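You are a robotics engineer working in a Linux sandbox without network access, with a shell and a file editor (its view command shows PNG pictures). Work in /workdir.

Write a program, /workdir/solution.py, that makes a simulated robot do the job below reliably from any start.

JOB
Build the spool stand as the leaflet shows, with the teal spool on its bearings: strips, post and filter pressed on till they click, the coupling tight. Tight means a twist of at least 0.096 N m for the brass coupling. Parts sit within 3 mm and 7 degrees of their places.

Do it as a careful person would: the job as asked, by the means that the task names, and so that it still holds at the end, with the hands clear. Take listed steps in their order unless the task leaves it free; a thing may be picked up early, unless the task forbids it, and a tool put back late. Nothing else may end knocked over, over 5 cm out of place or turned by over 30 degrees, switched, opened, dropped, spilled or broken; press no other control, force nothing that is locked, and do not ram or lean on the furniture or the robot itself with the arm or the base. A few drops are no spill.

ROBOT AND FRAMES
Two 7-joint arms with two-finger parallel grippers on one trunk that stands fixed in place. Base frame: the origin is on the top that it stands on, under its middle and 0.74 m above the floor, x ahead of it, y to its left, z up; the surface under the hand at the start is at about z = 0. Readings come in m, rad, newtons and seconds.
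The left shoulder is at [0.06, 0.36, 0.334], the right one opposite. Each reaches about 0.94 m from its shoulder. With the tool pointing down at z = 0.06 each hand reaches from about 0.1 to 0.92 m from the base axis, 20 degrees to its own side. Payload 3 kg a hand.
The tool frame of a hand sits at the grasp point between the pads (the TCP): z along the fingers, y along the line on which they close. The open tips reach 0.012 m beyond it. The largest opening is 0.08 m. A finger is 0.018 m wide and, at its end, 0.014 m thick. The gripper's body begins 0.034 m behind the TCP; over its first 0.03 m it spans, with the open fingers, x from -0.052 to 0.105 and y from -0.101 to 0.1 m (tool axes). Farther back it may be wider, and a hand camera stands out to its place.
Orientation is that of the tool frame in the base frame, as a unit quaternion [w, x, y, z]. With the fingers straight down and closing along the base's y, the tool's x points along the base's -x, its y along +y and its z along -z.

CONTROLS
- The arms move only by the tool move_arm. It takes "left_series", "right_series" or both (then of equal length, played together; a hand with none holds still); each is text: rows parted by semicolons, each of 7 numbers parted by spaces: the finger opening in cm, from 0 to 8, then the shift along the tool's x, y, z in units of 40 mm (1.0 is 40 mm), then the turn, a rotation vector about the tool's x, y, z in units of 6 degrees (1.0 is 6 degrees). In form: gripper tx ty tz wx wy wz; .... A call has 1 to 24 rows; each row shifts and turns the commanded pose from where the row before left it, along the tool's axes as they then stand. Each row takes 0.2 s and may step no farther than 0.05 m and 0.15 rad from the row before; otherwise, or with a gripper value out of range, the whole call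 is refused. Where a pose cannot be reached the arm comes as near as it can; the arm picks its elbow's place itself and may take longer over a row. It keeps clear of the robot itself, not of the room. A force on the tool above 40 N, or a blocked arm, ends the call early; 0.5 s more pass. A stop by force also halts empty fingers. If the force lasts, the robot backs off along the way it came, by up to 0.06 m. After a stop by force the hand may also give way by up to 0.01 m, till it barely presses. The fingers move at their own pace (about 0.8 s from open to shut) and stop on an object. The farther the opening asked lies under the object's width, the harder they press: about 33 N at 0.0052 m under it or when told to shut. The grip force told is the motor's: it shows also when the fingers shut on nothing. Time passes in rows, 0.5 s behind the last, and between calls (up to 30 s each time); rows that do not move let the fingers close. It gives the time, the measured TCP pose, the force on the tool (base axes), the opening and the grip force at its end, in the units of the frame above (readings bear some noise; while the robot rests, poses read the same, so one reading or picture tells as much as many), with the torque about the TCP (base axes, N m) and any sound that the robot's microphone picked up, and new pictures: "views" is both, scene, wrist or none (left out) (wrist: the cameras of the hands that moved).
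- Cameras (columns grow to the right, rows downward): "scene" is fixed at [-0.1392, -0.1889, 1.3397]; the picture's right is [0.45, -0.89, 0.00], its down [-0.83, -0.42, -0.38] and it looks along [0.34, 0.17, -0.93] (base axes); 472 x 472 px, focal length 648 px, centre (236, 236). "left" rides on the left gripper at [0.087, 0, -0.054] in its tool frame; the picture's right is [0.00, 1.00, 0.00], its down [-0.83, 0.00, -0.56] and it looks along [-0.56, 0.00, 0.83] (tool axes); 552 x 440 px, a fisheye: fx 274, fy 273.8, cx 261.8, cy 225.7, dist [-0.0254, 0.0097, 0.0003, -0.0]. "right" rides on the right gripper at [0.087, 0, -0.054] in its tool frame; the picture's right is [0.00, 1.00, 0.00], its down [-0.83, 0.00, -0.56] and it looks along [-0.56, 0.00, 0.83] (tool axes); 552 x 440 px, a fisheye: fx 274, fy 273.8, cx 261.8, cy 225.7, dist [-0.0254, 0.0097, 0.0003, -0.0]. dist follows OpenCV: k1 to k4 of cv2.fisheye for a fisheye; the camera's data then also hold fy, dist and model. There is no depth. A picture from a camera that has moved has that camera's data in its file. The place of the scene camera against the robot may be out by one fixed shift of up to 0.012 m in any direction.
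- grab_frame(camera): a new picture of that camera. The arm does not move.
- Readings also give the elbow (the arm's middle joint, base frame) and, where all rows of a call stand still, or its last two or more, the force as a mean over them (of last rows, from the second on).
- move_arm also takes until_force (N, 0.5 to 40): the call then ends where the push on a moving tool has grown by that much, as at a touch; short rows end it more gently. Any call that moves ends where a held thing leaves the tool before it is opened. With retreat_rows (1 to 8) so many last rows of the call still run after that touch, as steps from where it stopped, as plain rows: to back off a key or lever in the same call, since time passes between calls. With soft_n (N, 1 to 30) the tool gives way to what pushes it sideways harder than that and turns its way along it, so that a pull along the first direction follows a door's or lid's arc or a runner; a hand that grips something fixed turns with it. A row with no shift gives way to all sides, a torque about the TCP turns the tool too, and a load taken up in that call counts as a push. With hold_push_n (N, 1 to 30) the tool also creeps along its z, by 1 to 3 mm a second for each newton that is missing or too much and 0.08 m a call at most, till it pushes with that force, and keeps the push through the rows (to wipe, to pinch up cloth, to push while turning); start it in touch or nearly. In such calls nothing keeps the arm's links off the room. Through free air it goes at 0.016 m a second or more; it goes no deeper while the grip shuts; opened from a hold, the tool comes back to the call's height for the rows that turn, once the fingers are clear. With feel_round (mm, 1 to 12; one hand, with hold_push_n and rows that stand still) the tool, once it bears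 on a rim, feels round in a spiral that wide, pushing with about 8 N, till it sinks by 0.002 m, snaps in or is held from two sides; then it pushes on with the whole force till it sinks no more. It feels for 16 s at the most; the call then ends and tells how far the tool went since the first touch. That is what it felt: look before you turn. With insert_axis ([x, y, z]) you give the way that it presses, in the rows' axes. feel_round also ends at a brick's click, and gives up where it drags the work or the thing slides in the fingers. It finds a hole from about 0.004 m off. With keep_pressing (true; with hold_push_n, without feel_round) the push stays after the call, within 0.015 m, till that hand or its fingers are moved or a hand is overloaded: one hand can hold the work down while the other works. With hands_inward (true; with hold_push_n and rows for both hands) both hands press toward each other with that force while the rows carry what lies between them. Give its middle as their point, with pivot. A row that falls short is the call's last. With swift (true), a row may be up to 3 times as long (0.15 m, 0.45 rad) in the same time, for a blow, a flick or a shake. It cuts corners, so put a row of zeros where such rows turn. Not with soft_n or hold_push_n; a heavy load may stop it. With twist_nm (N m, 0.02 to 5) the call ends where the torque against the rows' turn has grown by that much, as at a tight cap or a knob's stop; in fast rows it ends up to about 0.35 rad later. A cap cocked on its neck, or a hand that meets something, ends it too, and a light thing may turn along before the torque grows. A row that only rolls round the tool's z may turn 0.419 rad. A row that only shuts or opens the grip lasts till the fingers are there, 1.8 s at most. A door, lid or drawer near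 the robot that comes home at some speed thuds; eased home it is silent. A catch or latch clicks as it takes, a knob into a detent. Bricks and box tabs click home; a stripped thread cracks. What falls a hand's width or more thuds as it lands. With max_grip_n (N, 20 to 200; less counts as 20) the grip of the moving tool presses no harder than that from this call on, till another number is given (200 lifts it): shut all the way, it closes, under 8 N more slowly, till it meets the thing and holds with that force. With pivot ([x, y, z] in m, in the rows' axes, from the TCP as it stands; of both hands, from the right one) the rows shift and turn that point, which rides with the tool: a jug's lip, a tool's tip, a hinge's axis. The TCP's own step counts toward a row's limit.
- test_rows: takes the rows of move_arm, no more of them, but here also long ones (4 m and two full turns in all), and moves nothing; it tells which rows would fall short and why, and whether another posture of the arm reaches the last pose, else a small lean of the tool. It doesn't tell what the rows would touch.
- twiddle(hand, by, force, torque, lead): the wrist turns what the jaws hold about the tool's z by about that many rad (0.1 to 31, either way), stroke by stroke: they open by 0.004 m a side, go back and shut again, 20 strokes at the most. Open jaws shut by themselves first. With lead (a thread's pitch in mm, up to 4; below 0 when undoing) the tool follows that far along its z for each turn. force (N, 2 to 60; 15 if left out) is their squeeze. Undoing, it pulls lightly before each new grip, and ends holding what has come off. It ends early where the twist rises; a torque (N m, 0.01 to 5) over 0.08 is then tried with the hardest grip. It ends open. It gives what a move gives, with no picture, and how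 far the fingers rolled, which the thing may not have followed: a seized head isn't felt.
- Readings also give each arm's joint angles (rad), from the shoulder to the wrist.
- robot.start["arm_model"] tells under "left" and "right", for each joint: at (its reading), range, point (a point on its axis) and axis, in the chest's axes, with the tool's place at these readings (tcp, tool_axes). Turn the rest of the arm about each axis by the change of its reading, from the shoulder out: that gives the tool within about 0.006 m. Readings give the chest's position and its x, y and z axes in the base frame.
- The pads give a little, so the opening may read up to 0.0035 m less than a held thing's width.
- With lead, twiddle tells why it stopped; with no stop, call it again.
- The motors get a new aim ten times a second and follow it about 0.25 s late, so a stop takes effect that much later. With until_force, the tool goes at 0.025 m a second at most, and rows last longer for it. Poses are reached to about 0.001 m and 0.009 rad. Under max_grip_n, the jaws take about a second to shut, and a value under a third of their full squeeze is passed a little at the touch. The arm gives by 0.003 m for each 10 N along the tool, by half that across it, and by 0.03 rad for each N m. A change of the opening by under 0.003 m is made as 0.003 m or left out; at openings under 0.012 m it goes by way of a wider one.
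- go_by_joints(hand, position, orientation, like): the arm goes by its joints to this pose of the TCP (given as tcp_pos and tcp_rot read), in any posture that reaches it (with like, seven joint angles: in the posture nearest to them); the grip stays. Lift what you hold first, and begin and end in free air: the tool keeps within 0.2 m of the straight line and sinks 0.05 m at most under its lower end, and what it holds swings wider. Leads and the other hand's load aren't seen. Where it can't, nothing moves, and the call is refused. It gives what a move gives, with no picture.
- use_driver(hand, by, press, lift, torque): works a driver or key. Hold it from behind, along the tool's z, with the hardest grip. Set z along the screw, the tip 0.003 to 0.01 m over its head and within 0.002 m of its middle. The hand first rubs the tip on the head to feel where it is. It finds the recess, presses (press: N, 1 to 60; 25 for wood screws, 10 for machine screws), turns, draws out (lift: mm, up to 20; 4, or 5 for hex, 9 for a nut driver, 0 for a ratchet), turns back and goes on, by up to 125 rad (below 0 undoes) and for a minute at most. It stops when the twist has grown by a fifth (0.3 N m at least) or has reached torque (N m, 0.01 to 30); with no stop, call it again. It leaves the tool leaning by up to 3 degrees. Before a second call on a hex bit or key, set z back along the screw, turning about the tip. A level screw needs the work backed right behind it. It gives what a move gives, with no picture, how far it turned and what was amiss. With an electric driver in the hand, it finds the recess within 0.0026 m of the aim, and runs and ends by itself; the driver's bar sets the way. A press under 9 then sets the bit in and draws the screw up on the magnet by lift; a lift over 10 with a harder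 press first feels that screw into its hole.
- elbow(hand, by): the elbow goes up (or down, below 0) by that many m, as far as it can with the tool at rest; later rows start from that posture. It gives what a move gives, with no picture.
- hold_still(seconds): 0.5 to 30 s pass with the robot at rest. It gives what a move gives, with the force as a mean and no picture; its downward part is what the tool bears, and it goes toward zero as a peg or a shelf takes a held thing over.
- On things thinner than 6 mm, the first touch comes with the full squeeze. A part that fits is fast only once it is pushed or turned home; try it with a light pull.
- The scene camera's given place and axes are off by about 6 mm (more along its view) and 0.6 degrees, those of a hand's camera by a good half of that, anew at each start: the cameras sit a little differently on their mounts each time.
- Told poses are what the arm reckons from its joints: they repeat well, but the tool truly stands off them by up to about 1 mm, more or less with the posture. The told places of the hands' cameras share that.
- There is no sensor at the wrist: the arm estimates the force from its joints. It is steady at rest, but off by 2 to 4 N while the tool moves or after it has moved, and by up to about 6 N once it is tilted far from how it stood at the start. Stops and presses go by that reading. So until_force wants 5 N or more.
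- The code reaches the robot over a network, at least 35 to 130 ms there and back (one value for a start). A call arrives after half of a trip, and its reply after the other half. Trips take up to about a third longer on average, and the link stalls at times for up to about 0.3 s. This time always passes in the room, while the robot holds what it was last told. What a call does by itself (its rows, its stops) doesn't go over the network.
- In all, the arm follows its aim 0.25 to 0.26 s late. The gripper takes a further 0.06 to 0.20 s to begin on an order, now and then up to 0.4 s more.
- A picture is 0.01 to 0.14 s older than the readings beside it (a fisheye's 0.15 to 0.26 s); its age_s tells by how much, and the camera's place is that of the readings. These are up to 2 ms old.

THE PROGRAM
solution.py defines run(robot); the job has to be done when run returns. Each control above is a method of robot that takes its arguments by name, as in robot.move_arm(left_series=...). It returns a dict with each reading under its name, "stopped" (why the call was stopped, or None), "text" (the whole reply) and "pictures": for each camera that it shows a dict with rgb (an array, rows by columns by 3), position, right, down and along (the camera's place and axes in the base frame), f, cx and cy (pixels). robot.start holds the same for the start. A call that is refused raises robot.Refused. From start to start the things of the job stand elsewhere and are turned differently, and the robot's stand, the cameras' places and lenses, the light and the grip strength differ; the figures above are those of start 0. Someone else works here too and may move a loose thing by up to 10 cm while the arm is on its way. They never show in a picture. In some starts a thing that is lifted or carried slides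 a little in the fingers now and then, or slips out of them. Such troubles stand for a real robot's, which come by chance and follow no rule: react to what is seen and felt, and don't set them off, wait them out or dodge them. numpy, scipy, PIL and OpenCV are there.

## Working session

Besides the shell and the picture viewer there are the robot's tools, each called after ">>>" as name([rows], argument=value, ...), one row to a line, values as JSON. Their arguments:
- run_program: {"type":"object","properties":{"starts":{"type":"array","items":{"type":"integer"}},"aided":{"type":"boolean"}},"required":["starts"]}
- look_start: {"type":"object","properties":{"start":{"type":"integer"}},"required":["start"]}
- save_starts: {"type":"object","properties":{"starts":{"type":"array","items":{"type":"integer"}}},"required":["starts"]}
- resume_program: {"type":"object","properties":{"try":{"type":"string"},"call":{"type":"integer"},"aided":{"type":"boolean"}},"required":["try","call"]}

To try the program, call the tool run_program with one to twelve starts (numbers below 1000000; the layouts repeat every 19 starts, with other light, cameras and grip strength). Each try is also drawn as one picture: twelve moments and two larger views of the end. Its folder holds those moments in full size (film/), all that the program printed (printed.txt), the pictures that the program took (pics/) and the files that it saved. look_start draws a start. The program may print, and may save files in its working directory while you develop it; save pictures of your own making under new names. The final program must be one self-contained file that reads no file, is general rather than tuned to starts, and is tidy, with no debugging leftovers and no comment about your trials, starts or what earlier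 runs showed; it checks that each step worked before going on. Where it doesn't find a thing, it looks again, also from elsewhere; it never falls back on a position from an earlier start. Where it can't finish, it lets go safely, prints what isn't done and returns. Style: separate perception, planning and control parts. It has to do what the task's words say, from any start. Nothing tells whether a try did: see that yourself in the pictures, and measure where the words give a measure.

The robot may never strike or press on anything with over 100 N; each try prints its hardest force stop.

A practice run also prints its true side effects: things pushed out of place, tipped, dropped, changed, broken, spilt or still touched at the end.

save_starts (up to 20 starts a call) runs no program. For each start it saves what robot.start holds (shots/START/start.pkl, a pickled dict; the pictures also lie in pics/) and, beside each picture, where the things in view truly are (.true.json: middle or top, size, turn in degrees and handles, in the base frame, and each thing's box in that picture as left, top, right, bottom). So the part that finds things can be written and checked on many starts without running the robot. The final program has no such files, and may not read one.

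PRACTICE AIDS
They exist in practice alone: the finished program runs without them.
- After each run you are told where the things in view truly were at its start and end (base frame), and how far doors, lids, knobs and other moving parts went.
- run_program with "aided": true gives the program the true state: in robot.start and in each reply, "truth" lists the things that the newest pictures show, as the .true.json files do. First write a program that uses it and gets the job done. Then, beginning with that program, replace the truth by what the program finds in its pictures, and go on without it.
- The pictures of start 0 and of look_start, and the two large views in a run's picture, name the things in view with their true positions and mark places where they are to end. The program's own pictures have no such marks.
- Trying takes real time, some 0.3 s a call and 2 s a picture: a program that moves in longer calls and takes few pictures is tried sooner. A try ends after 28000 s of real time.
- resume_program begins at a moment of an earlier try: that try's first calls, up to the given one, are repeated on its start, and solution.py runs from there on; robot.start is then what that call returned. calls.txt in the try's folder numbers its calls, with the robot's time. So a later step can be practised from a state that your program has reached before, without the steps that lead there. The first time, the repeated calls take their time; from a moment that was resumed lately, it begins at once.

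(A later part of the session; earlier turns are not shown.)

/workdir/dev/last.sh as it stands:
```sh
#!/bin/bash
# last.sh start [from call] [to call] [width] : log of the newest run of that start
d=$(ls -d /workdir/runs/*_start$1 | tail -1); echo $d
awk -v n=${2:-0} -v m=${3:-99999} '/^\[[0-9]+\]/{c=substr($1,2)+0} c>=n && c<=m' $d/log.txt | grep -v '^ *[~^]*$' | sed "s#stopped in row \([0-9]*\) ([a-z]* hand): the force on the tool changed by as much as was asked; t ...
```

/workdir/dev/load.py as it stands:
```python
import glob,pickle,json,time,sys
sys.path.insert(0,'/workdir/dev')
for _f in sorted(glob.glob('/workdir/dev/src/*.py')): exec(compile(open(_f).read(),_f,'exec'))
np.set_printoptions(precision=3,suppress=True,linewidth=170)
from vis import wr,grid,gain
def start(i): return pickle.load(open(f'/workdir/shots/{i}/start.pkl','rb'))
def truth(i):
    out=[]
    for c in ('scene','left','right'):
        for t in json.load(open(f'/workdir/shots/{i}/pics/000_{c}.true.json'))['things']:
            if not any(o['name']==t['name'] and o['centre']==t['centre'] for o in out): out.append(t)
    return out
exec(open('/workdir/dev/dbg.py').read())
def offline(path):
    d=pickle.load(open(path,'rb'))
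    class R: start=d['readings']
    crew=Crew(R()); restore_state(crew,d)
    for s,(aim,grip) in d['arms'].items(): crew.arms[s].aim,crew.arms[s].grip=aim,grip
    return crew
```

```bash
cd /workdir; dev/last.sh 2 596 671 120 | grep -v "fit \|err \|CHECKP" | head -60; cat dev/pview.py | head -30
```

```text
/workdir/runs/064_start2
[598] t=712.1 move r [356.3 -42.9 213.1] F [-1.3 -0.6 2.4] w15.5 g0 {'until_force': 10} 
[599] t=713.3 move r [356.3 -42.9 213.] F [-1.1 -0.6 2.5] w8.3 g32 {'max_grip_n': 200} 
[600] t=714.5 move l [358.5 7.6 150.6] F [-2.8 1.1 -1.] w39.6 g0 {'max_grip_n': 200} 
[601] t=715.9 move l [371.7 18.8 157.5] F [-3. -0.7 -2.2] w39.6 g0 
[602] t=716.9 move l [398.5 39.9 170.2] F [-2.8 -0.8 -1.3] w39.6 g0 
[605] >> bring ('strip', -1) right tilt-30.5 c1.2
[606] t=719.3 move l [398.6 40. 170.1] F [-2.6 -0.9 -1.2] w39.6 g0 {'max_grip_n': 200} 
[607] t=720.3 go_b l [422.4 50.6 175.5] F [-4. 0.2 -1.2] w39.6 g0 
[608] t=722.5 go_b l [534.7 217.7 548.3] F [-0.3 -1.3 0.4] w39.6 g0 
[609] t=724.6 go_b r [400. -5.6 202.3] F [0. -0.3 1.] w8.3 g32 miss0.11 
[610] t=726.7 go_b r [376.4 64. 190.2] F [0.2 -0.5 1.7] w8.3 g32 
[611] t=728.0 move r [376.5 63.8 123.5] F [0.3 0.3 2.2] w8.3 g32 
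[614] t=730.6 move r [378. 60.3 88.1] F [-0.2 0.2 0.5] w8.3 g32 
[617] t=732.9 move r [379.5 57.3 68.3] F [-0.2 -0.9 1.4] w8.3 g31 
[617] TROUBLE the left arm finds no free way @ travel:1975<bring_helper:2364<press_far_end:2502<fit_strip:2488<do_step:2
[617] >> back_off
[618] t=736.0 move r [379.4 59.8 68.4] F [0.3 -1.1 1.6] w8.3 g32 
[619] t=737.4 move r [378.4 62.6 122.7] F [-0.5 0.3 1.9] w8.3 g32 
[619] >> review
[619] >> look_at 
[620] t=738.6 move r [378.2 62.1 190.2] F [-0.2 0.4 1.9] w8.3 g32 
[621] t=740.8 go_b r [554.6 -174.1 508.8] F [0.8 -0.6 2.5] w8.3 g32 
[622] t=743.1 go_b l [385.1 141.3 189.4] F [-1.4 -0.4 1.2] w39.6 g0 
[623] t=744.1 move l [385.2 141.6 133.6] F [-1.1 -0.8 2.1] w39.6 g0 
[626] t=746.5 move l [350. 203. 153.4] F [-0.3 -1.3 -1.] w39.6 g0 
[628] revise base [-0.76 0.19 0.00] r[0. -0. -1.78]
[628] >> look_at 
[629] t=749.2 move l [350.5 203. 190.8] F [0.9 -1.6 -1.] w39.6 g0 
[630] t=750.7 go_b l [361.8 60. 190.1] F [-0.8 1.1 0.8] w39.6 g0 miss0.22 
[631] t=751.8 move l [362.6 60. 113.2] F [-2.6 -2.6 1.6] w39.6 g0 
[634] t=754.2 move l [396. -1. 133.5] F [-1. 1. 0.3] w39.6 g0 
[636] revise base [-2.68 -0.44 -0.03] r[0. -0. -0.76]
[636] >> do_step ('strip', -1)
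[636] >> bring ('strip', -1) right tilt-30.5 c2.6
[637] t=757.1 move l [396.2 -0.6 133.5] F [-1.1 0.9 0.4] w39.6 g0 {'max_grip_n': 200} 
[638] t=758.3 move l [396.6 -0.4 189.2] F [0. -1.3 -0.9] w39.6 g0 
[639] t=760.1 go_b l [548.7 373.9 380.5] F [-0.5 -1.3 0.2] w39.6 g0 
[640] t=762.3 go_b r [381.1 60.5 189.5] F [1.4 0.1 2.3] w8.3 g32 
[641] t=763.5 move r [380.6 60.4 123.6] F [0. 0.1 2.] w8.3 g32 
[644] t=766.2 move r [379.4 60.5 87.7] F [0.3 0.2 2.4] w8.3 g32 
[647] t=768.6 move r [379.2 57.9 68.4] F [0.2 0.1 2.9] w8.3 g32 
[647] TROUBLE the left arm finds no free way @ travel:1975<bring_helper:2364<press_far_end:2502<fit_strip:2488<do_step:2
[647] >> back_off
[648] t=772.5 move r [379.1 59.9 68.3] F [0.4 -0.5 2.8] w8.3 g32 
[649] t=774.0 move r [379.5 62.1 123.3] F [0.9 1. 1.5] w8.3 g31 
[649] >> review
[649] >> look_at 
[650] t=775.3 move r [379.3 62.4 189.4] F [0.4 -0.1 1.7] w8.3 g32 
[651] t=777.0 go_b r [518. -171.4 188.8] F [-0.3 0.8 0.] w8.3 g32 
[652] t=778.4 go_b r [510.8 -422.3 193.2] F [0.7 1.4 0.5] w8.3 g32 miss0.21 
[653] t=780.4 go_b l [414.5 40.8 190.1] F [1. 0.2 0.6] w39.6 g0 miss0.24 
[654] t=781.5 move l [414.9 41.4 112.8] F [-1.2 -2.8 0.8] w39.6 g0 
[657] t=784.0 move l [378.9 -20. 133.4] F [-0.7 0.6 -0.4] w39.6 g0 
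[659] revise base [0.80 0.34 -0.04] r[0. 0. 0.44]
[659] >> do_step ('strip', -1)
[659] >> bring ('strip', -1) right tilt-30.5 c2.0
[660] t=786.9 move l [379.2 -19.7 133.4] F [-0.7 0.7 -0.2] w39.6 g0 {'max_grip_n': 200} 
[661] t=788.0 move l [379.8 -19.4 191.1] F [-0.5 -2.9 -2.4] w39.6 g0 
[662] t=789.6 go_b l [553.3 264.4 381.6] F [-1.4 -1.1 -0.9] w39.6 g0 
exec(open('/workdir/dev/load.py').read())
def pview(cl,qs,name='a'):
    ims=[]
    for ax in ((1,0),(1,2),(0,2)):
        im=np.full((480,520,3),255,np.uint8)
        def px(p):
            p=np.asarray(p); u=p[...,ax[0]]; v=p[...,ax[1]]
            u=260-u*480 if ax[0]==1 else 100+u*480
            return np.stack([u,440-(v+(.1 if ax[1]==0 else 0))*480],-1).astype(np.int32)
        def boxes(B,c):
            for P,h in zip(B.poses,B.halves):
                if h.max()>.7: continue
                cs=apply(P,np.array(list(itertools.product((-1,1),repeat=3)))*h)
                cv2.polylines(im,[cv2.convexHull(px(cs))],True,c,1)
        boxes(cl.things,(150,150,150)); boxes(cl.far_hand,(255,0,0))
        for b in cl.far_balls: cv2.circle(im,tuple(map(int,px(b[:3]))),int(b[3]*480),(255,0,0),1)
        for q,c in zip(qs,((0,160,0),(0,0,255),(200,0,200))):
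            f=cl.kinematics.frames(q); boxes(cl.hand.moved(f[0,7]),c)
            for b,r in zip(cl.kinematics.balls(f)[0],LINK_BALLS[:,4]): cv2.circle(im,tuple(map(int,px(b))),int(r*480),c,1)
        ims.append(im)
    cv2.imwrite(f'/workdir/tmp/{name}.png',np.hstack(ims)[...,::-1])
if __name__=='__main__':
    cl,a,b=pickle.load(open(sys.argv[1],'rb')); pview(cl,[a,b]); print(a,b)
    W=np.linspace(a,b,21); print((cl.of(W)/MM).round().T)
    e=plan_escape(cl,b,np.random.default_rng(0),.035); print((cl.of(np.array(e))/MM).round().T)
```

```bash
cd /workdir; ls; ls dev dev/src; wc -l dev/src/*; ls runs | tail -20
```

```text
data
dev
pics
runs
shots
solution.py
start0
tmp
dev:
brief.sh
build.py
crop.py
dbg.py
ed.py
fits.py
harness.py
kin0.py
last.sh
lib0.py
load.py
mkcells.py
mock.py
par.sh
plot.py
pview.py
refine.py
src
src_ctx5
t1.py
t_find.py
t_fit.py
t_plan.py
vis.py
x1.py
x2.py
x_bear.py
x_leaf.py
x_probe.py
x_strip.py
x_survey.py
xlib.py

dev/src:
00_head.py
10_hand.py
15_shapes.py
16_kit.py
20_fit.py
25_find.py
30_cell.py
40_kin.py
45_grasps.py
50_plans.py
60_arm.py
65_crew.py
68_survey.py
70_skills.py
75_fitting.py
80_task.py
   171 dev/src/00_head.py
    27 dev/src/10_hand.py
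    86 dev/src/15_shapes.py
    70 dev/src/16_kit.py
   265 dev/src/20_fit.py
   128 dev/src/25_find.py
   191 dev/src/30_cell.py
   356 dev/src/40_kin.py
   146 dev/src/45_grasps.py
   289 dev/src/50_plans.py
   128 dev/src/60_arm.py
   152 dev/src/65_crew.py
    86 dev/src/68_survey.py
   193 dev/src/70_skills.py
   316 dev/src/75_fitting.py
    88 dev/src/80_task.py
  2692 total
055_start12
056_start12
056_start2
057_start12
057_start15
058_start12
059_start12
060_start12
061_start12
062_start12
063_start0
063_start1
063_start3
063_start4
064_start0
064_start1
064_start2
064_start5
065_start1
066_start1
```

```bash
cd /workdir; cat dev/src/00_head.py dev/src/10_hand.py dev/src/15_shapes.py dev/src/16_kit.py
```

```text
"""Builds the spool stand of the leaflet with two arms.

The file has four parts: geometry and the shapes of the kit, perception, planning, and control.
Lengths are in metres, angles in radians, and poses are 4 x 4 matrices in the base frame.
"""
import contextlib
import copy
import functools
import itertools
import re

import cv2
import numpy as np
from scipy import ndimage
from scipy.spatial import ConvexHull
from scipy.spatial.transform import Rotation

MM = 0.001
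DEG = np.pi / 180
SIDES = ("left", "right")
OTHER = {"left": "right", "right": "left"}


class Trouble(Exception):
    """A step did not work out; the text tells what was seen or felt."""


class NoWay(Trouble):
    """An arm has not set out, since it finds no free way."""


# ======================================================================================
# Geometry
# ======================================================================================

def pose_of(rot=np.eye(3), pos=(0, 0, 0)):
    pose = np.eye(4)
    pose[:3, :3], pose[:3, 3] = rot, pos
    return pose


def shift(x=0.0, y=0.0, z=0.0):
    return pose_of(pos=(x, y, z))


def turn(x=0.0, y=0.0, z=0.0):
    """The rotation with this rotation vector."""
    return pose_of(cv2.Rodrigues(np.array([x, y, z], float))[0])


def from_axes(y, z, pos=(0, 0, 0)):
    """The pose with this z axis whose y axis is as near to the given one as can be."""
    z = unit(z)
    x = unit(np.cross(y, z))
    return pose_of(np.stack([x, np.cross(z, x), z], 1), pos)


def inverse(pose):
    return pose_of(pose[:3, :3].T, -pose[:3, :3].T @ pose[:3, 3])


def apply(pose, points):
    return np.asarray(points, float) @ pose[:3, :3].T + pose[:3, 3]


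def unit(vectors):
    vectors = np.asarray(vectors, float)
    return vectors / (np.linalg.norm(vectors, axis=-1, keepdims=True) + 1e-12)


def rotvec(rot):
    return Rotation.from_matrix(rot[:3, :3]).as_rotvec()


def yaw_of(pose):
    return np.arctan2(pose[1, 0], pose[0, 0])


def apart(a, b):
    """Distance and angle between two poses."""
    return np.linalg.norm(a[:3, 3] - b[:3, 3]), np.linalg.norm(rotvec(a[:3, :3].T @ b[:3, :3]))


def blend(a, b, share):
    """The pose that share of the way from a to b."""
    rot = a @ turn(*share * rotvec(a[:3, :3].T @ b[:3, :3]))
    return pose_of(rot[:3, :3], a[:3, 3] + share * (b[:3, 3] - a[:3, 3]))


def between(a, b, step, angle_step):
    """Poses on the straight way from a (left out) to b, no farther apart than the steps."""
    distance, angle = apart(a, b)
    count = max(1, int(np.ceil(max(distance / step, angle / angle_step))))
    return [blend(a, b, (k + 1) / count) for k in range(count)]


class Boxes:
    """A set of oriented boxes."""

    def __init__(self, poses=(), halves=()):
        self.poses = np.array(poses, float).reshape(-1, 4, 4)
        self.halves = np.array(halves, float).reshape(-1, 3)

    @staticmethod
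    def spans(*spans):
        """Boxes from (x0, x1, y0, y1, z0, z1) in millimetres."""
        spans = np.array(spans, float).reshape(-1, 3, 2) * MM
        return Boxes([shift(*s.mean(1)) for s in spans], np.abs(spans[..., 1] - spans[..., 0]) / 2)

    def __add__(self, other):
        return Boxes(np.concatenate([self.poses, other.poses]), np.concatenate([self.halves, other.halves]))

    def __len__(self):
        return len(self.halves)

    def moved(self, pose):
        return Boxes(pose @ self.poses, self.halves)

    def grown(self, margin):
        return Boxes(self.poses, self.halves + margin)

    def distances(self, points):
        """Signed distance of each point to each box."""
        rots = self.poses[:, :3, :3]
        local = points @ rots.transpose(1, 0, 2).reshape(3, -1)
        local = local.reshape(*points.shape[:-1], -1, 3) - np.einsum("bi,bij->bj", self.poses[:, :3, 3], rots)
        over = np.abs(local) - self.halves
        x, y, z = over[..., 0], over[..., 1], over[..., 2]
        outside = np.sqrt(np.maximum(x, 0) ** 2 + np.maximum(y, 0) ** 2 + np.maximum(z, 0) ** 2)
        return outside + np.minimum(np.maximum(np.maximum(x, y), z), 0)

    def gaps(self, other):
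        """The gap between each of these boxes and each of the others."""
        a, b = np.indices((len(self), len(other))).reshape(2, -1)
        return box_gaps(self.poses[a], self.halves[a], other.poses[b], other.halves[b]).reshape(len(self), len(other))

    def near(self, points, distance):
        """Those of the boxes that may come within this distance of the box round the points."""
        points = points.reshape(-1, 3)
        low, high = points.min(0) - distance, points.max(0) + distance
        extents = np.einsum("bij,bj->bi", np.abs(self.poses[:, :3, :3]), self.halves)
        keep = ((self.poses[:, :3, 3] + extents > low) & (self.poses[:, :3, 3] - extents < high)).all(1)
        return Boxes(self.poses[keep], self.halves[keep])

    def hide(self, eye, points):
        """Which of the points lie behind a box as seen from the eye."""
        rots = self.poses[:, :3, :3]
        origin = np.einsum("bi,bij->bj", eye - self.poses[:, :3, 3], rots)
        rays = np.einsum("ni,bij->nbj", points - eye, rots) + 1e-12
        one, two = (-self.halves - origin) / rays, (self.halves - origin) / rays
        enter, leave = np.minimum(one, two).max(-1), np.maximum(one, two).min(-1)
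        return ((enter < leave) & (enter > 0) & (enter < 1)).any(-1)


def box_gaps(poses_a, halves_a, poses_b, halves_b):
    """For pairs of boxes, the widest gap along a separating axis (below zero: they overlap)."""
    rot_a = poses_a[:, :3, :3]
    c = rot_a.transpose(0, 2, 1) @ poses_b[:, :3, :3]
    t = np.einsum("ni,nij->nj", poses_b[:, :3, 3] - poses_a[:, :3, 3], rot_a)
    m = np.abs(c)
    face_a = np.abs(t) - halves_a - np.einsum("nij,nj->ni", m, halves_b)
    face_b = np.abs(np.einsum("ni,nij->nj", t, c)) - halves_b - np.einsum("nij,ni->nj", m, halves_a)
    i, k = [1, 2, 0], [2, 0, 1]
    edge = (np.abs(t[:, k, None] * c[:, i] - t[:, i, None] * c[:, k])
            - halves_a[:, i, None] * m[:, k] - halves_a[:, k, None] * m[:, i]
            - halves_b[:, None, i] * m[:, :, k] - halves_b[:, None, k] * m[:, :, i])
    length = np.sqrt(np.maximum(1 - c * c, 1e-9))
    edge = np.where(length > 0.05, edge / length, -np.inf)
    return np.maximum(np.maximum(face_a.max(1), face_b.max(1)), edge.max((1, 2)))


# ======================================================================================
# Shapes of the hand and of the kit
# ======================================================================================

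TIP = 0.012             # how far the fingers reach beyond the TCP
LENS = from_axes((-0.8262, 0, -0.5634), (-0.5634, 0, 0.8262), (0.087, 0, -0.054))   # camera in the tool frame
DOWN = turn(y=np.pi)    # fingers down, camera towards the robot

GRIPPER = Boxes.spans((-20, 20, -102, 102, -60, -34), (-23, 23, -102, 102, -100, -60), (-31, 31, -55, 55, -104, -55))
CAMERA = Boxes.spans((-22, 22, -10, 24, -26, 1)).moved(LENS) + Boxes.spans((25, 85, -12, 12, -125, -85))
PALM = GRIPPER + CAMERA + Boxes.spans((-52.5, 0, -18, 18, -100, -46))


def finger_boxes(opening):
    half = opening / 2 / MM
    return Boxes.spans(*[span for s in (1, -1) for span in (
        (-9, 9, s * half, s * (half + 14.5), -9, 12), (-10.5, 10.5, s * half, s * (half + 26), -34, -9))])


WRIST = Boxes.spans((-48, 48, -48, 48, -260, -100))


def finger_shadows(opening):
    """What the fingers hide, with a little to spare."""
    return finger_boxes(opening).grown(0.5 * MM)


# For each colour, the weights of red, green and blue whose sum is high on it and low on its surroundings.
KEYS = {"blue": (-0.6, -0.4, 1), "yellow": (0.5, 0.5, -1), "pink": (1, -0.8, -0.2), "brass": (0.8, 0.2, -1),
        "red": (1, -0.6, -0.4), "teal": (-1, 0.6, 0.4), "white": (0.4, 0.35, 0.25), "black": (-0.4, -0.35, -0.25)}
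COLOURS = list(KEYS)


def ring(radius, x=0.0, y=0.0, corners=28):
    angles = np.arange(corners) * 2 * np.pi / corners
    return np.c_[x + radius * np.cos(angles), y + radius * np.sin(angles)]


def oblong(x0, x1, y0, y1, radius=0.0):
    """A rectangle with round corners, anticlockwise."""
    angles = np.linspace(0, np.pi / 2, 7 if radius else 1)
    centres = [(x1 - radius, y1 - radius), (x0 + radius, y1 - radius), (x0 + radius, y0 + radius), (x1 - radius, y0 + radius)]
    return np.array([(x + radius * np.cos(a + k * np.pi / 2), y + radius * np.sin(a + k * np.pi / 2))
                     for k, (x, y) in enumerate(centres) for a in angles])


def layers(*pairs):
    """The corners of outlines at their heights: outline, z, outline, z, ..."""
    return np.vstack([np.c_[outline, np.full(len(outline), z)] for outline, z in zip(pairs[::2], pairs[1::2])])


def prism(outline, z0, z1):
    return layers(outline, z0, outline, z1)


class Shape:
    """A thing as convex pieces, with points on its edges for the camera and boxes for the planner."""

    def __init__(self, pieces, boxes, marks=(), spacing=2.5):
        """pieces: (corners, colour or None); marks: (outline with its colour to the left, z, facing, colour); in mm."""
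        self.boxes = boxes
        self.planes, self.piece_colours, samples = [], [], []
        for corners, colour in pieces:
            hull = ConvexHull(corners)
            self.planes.append(np.unique(hull.equations.round(5), axis=0) * (1, 1, 1, MM))
            self.piece_colours.append(COLOURS.index(colour) if colour else -1)
            for face, slot in itertools.product(range(len(hull.simplices)) if colour else (), range(3)):
                other = hull.neighbors[face, slot]
                one, two = hull.equations[[face, other], :3]
                if face < other and one @ two < 0.9999:
                    a, b = corners[np.delete(hull.simplices[face], slot)]
                    samples += [(*p, *unit(b - a), *one, *two, COLOURS.index(colour), 0) for p in self.along(a, b, spacing)]
        for outline, z, facing, colour in marks:
            corners = layers(outline, z)
            for a, b in zip(corners, np.roll(corners, -1, 0)):
                outward = np.cross(unit(b - a), (0, 0, 1))
                samples += [(*p, *unit(b - a), 0, 0, facing, *outward, COLOURS.index(colour), 1) for p in self.along(a, b, spacing)]
        samples = np.array(samples)
        self.points, self.tangents = samples[:, :3] * MM, samples[:, 3:6]
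        self.faces, self.others = samples[:, 6:9], samples[:, 9:12]
        self.colours, self.is_mark = samples[:, 12].astype(int), samples[:, 13] > 0
        self.corners = np.vstack([corners for corners, _ in pieces]) * MM
        self.middle = (self.corners.min(0) + self.corners.max(0)) / 2
        self.radius = np.linalg.norm(self.corners - self.middle, axis=1).max()

    @staticmethod
    def along(a, b, spacing):
        count = max(1, int(np.linalg.norm(b - a) / spacing))
        return a + (np.arange(count)[:, None] + 0.5) / count * (b - a)

    def edges_seen_from(self, eye):
        """The points on the outline and on the marks that face the eye, with their outward directions."""
        rays = unit(eye - self.points)
        one, two = (rays * self.faces).sum(1), (rays * self.others).sum(1)
        flattest = np.where(self.colours == COLOURS.index("red"), 0.3, 0.12)     # a bearing's seal is sunk
        index = np.nonzero(np.where(self.is_mark, one > flattest, one * two < 0))[0]
        across = unit(np.cross(self.tangents[index], rays[index]))
        side = self.others[index] + self.faces[index] * ~self.is_mark[index, None]
        return index, across * np.sign((across * side).sum(1))[:, None]

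    def hits(self, eye, points):
        """Where the ray from the eye through each point enters each piece (1 at the point, infinite for a miss)."""
        out = np.full((len(points), len(self.planes)), np.inf)
        rays = points - eye
        near = np.linalg.norm(np.cross(unit(rays), self.middle - eye), axis=1) < self.radius
        for index, planes in enumerate(self.planes if near.any() else ()):
            slopes = rays[near] @ planes[:, :3].T + 1e-15
            at = -(planes[:, :3] @ eye + planes[:, 3]) / slopes
            enter, leave = np.where(slopes < 0, at, -np.inf).max(1), np.where(slopes > 0, at, np.inf).min(1)
            out[near, index] = np.where((enter < leave) & (enter > 0), enter, np.inf)
        return out


# The kit, in millimetres. The base's origin is under its middle, with y towards its nose. A frame's origin is on
# its back between the pins, with y towards its top edge; a strip's is on its face with the holes. The other parts
# have z along their axis, from the end that goes on first.
BASE_TOP, SLOT_X, SLOT_Y, SOCKET_Y = 14.0, 16.5, -26.0, 76.0
PIN_X, PIN_TOP, PIN_HEIGHT, PLATE, RIB_TOP = 45.2, 23.8, 38.3, 8.0, 18.0
POST_TOP = 67.8

BASE_OUTLINE = np.array([(42, -96), (50, -88), (50, 44), (24, 96), (-24, 96), (-50, 44), (-50, -88), (-42, -96)], float)
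BASE_HOLES = [oblong(x - 4.4, x + 4.4, SLOT_Y - 30.4, SLOT_Y + 30.4) for x in (SLOT_X, -SLOT_X)]
BASE_HOLES.append(oblong(-13.4, 13.4, SOCKET_Y - 10.4, SOCKET_Y + 10.4))
BASE = Shape([(prism(BASE_OUTLINE, 0, BASE_TOP), None)], Boxes.spans((-50, 50, -96, 62, 0, 14), (-38, 38, 62, 96, 0, 14)),
             [(outline, BASE_TOP, 1, "white") for outline in [BASE_OUTLINE] + [hole[::-1] for hole in BASE_HOLES]], 3.0)

FRAME = Shape([(prism(oblong(-59, 59, -23.5, 13.5, 11.5), 0, PLATE), "blue"), (prism(oblong(-30, 30, -35, -20), 0, PLATE), "blue"),
               (prism(oblong(-14.4, 14.4, -13.5, -5.9), 4, RIB_TOP), "blue")]
              + [(layers(ring(3.8, x), 4, ring(3.8, x), 22.2, ring(3.1, x), PIN_TOP), "blue") for x in (PIN_X, -PIN_X)]
              + [(prism(ring(5.3, x), 4, 9.5), "blue") for x in (PIN_X, -PIN_X)],
              Boxes.spans((-59, 59, -23.5, 13.5, 0, 8), (-30, 30, -35, -23, 0, 8), (-14, 14, -13.5, -5.5, 8, 18),
                          (41.5, 49.5, -4, 4, 8, 24), (-49.5, -41.5, -4, 4, 8, 24)))

STRIP = Shape([(prism(np.vstack([ring(14, 45), ring(14, -45)]), 0, 9), "yellow")], Boxes.spans((-59, 59, -14, 14, 0, 9)))

SEAL = [(outline, z, np.sign(z), "red") for outline in (ring(8.7), ring(5.9, corners=20)[::-1]) for z in (3.5, -3.5)]
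BEARING = Shape([(prism(ring(11), -3.5, 3.5), None)], Boxes.spans((-11, 11, -11, 11, -3.5, 3.5)), SEAL)

POST = Shape([(prism(oblong(-13, 13, -10, 10), 0, POST_TOP), "blue"), (layers(ring(4), 60, ring(4), 75.5, ring(3), 77), "blue")],
             Boxes.spans((-13, 13, -10, 10, 0, POST_TOP), (-4, 4, -4, 4, POST_TOP, 77)), spacing=2.0)

COUPLING = Shape([(prism(ring(9 / np.cos(np.pi / 6), corners=6), 0, 12), "brass"), (prism(ring(7.5), 6, 16), "brass"),
                  (prism(ring(4), 10, 23), "black")], Boxes.spans((-10.4, 10.4, -9, 9, 0, 16), (-4, 4, -4, 4, 16, 23)), spacing=1.2)

FILTER = Shape([(layers(ring(11), 0, ring(11), 22, ring(5), 28), "pink")], Boxes.spans((-11, 11, -11, 11, 0, 28)),
               [(ring(4.8, corners=20)[::-1], 0, -1, "pink")], 1.8)

SPOOL = Shape([(prism(ring(80, corners=72), z, z + 3), "black") for z in (-28, 25)] + [(prism(ring(62, corners=48), -25, 25), "teal")],
              Boxes([turn(z=k * np.pi / 6) for k in range(6)], [(0.08, 0.0215, 0.028)] * 6), spacing=6.0)

LEAFLET_SLOPE = np.arctan2(265, 186)
LEAFLET = Shape([(prism(oblong(-210, 210, 0, 324), -1, 0), None)], Boxes.spans((-210, 210, 0, 324, -200, 2)),
                [(oblong(-210, 210, 0, 324), 0, 1, "white")], 8.0)


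class Kind:
    """A sort of part: how many the kit has, its shape and colour, and the ways in which it can lie (the usual one first)."""

    def __init__(self, name, count, shape, colour, *attitudes):
        self.name, self.count, self.shape, self.colour = name, count, shape, colour
        self.rests = [self.resting(attitude) for attitude in attitudes]

    def resting(self, attitude):
        """The pose in which it lies so on the table, with its middle over the origin."""
        corners = apply(attitude, self.shape.corners)
        low, high = corners.min(0), corners.max(0)
        return shift(*-(low + high)[:2] / 2, -low[2]) @ attitude


UPRIGHT, UPSIDE_DOWN, ON_SIDE = np.eye(4), turn(x=np.pi), turn(y=np.pi / 2) @ turn(z=np.pi / 2)
KINDS = {kind.name: kind for kind in (
    Kind("base", 1, BASE, "white", turn(z=np.pi / 2)),
    Kind("frame", 2, FRAME, "blue", UPRIGHT),
    Kind("bearing", 4, BEARING, "red", UPRIGHT),
    Kind("strip", 2, STRIP, "yellow", UPRIGHT),
    Kind("post", 1, POST, "blue", ON_SIDE),
    Kind("coupling", 1, COUPLING, "brass", ON_SIDE),
    Kind("filter", 1, FILTER, "pink", ON_SIDE),
    Kind("spool", 1, SPOOL, "teal", turn(x=np.pi / 2)))}
KINDS["bearing"].rests.insert(0, shift(z=0.0145))
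KINDS["spool"].rests = [shift(z=0.004) @ KINDS["spool"].rests[0]]
```

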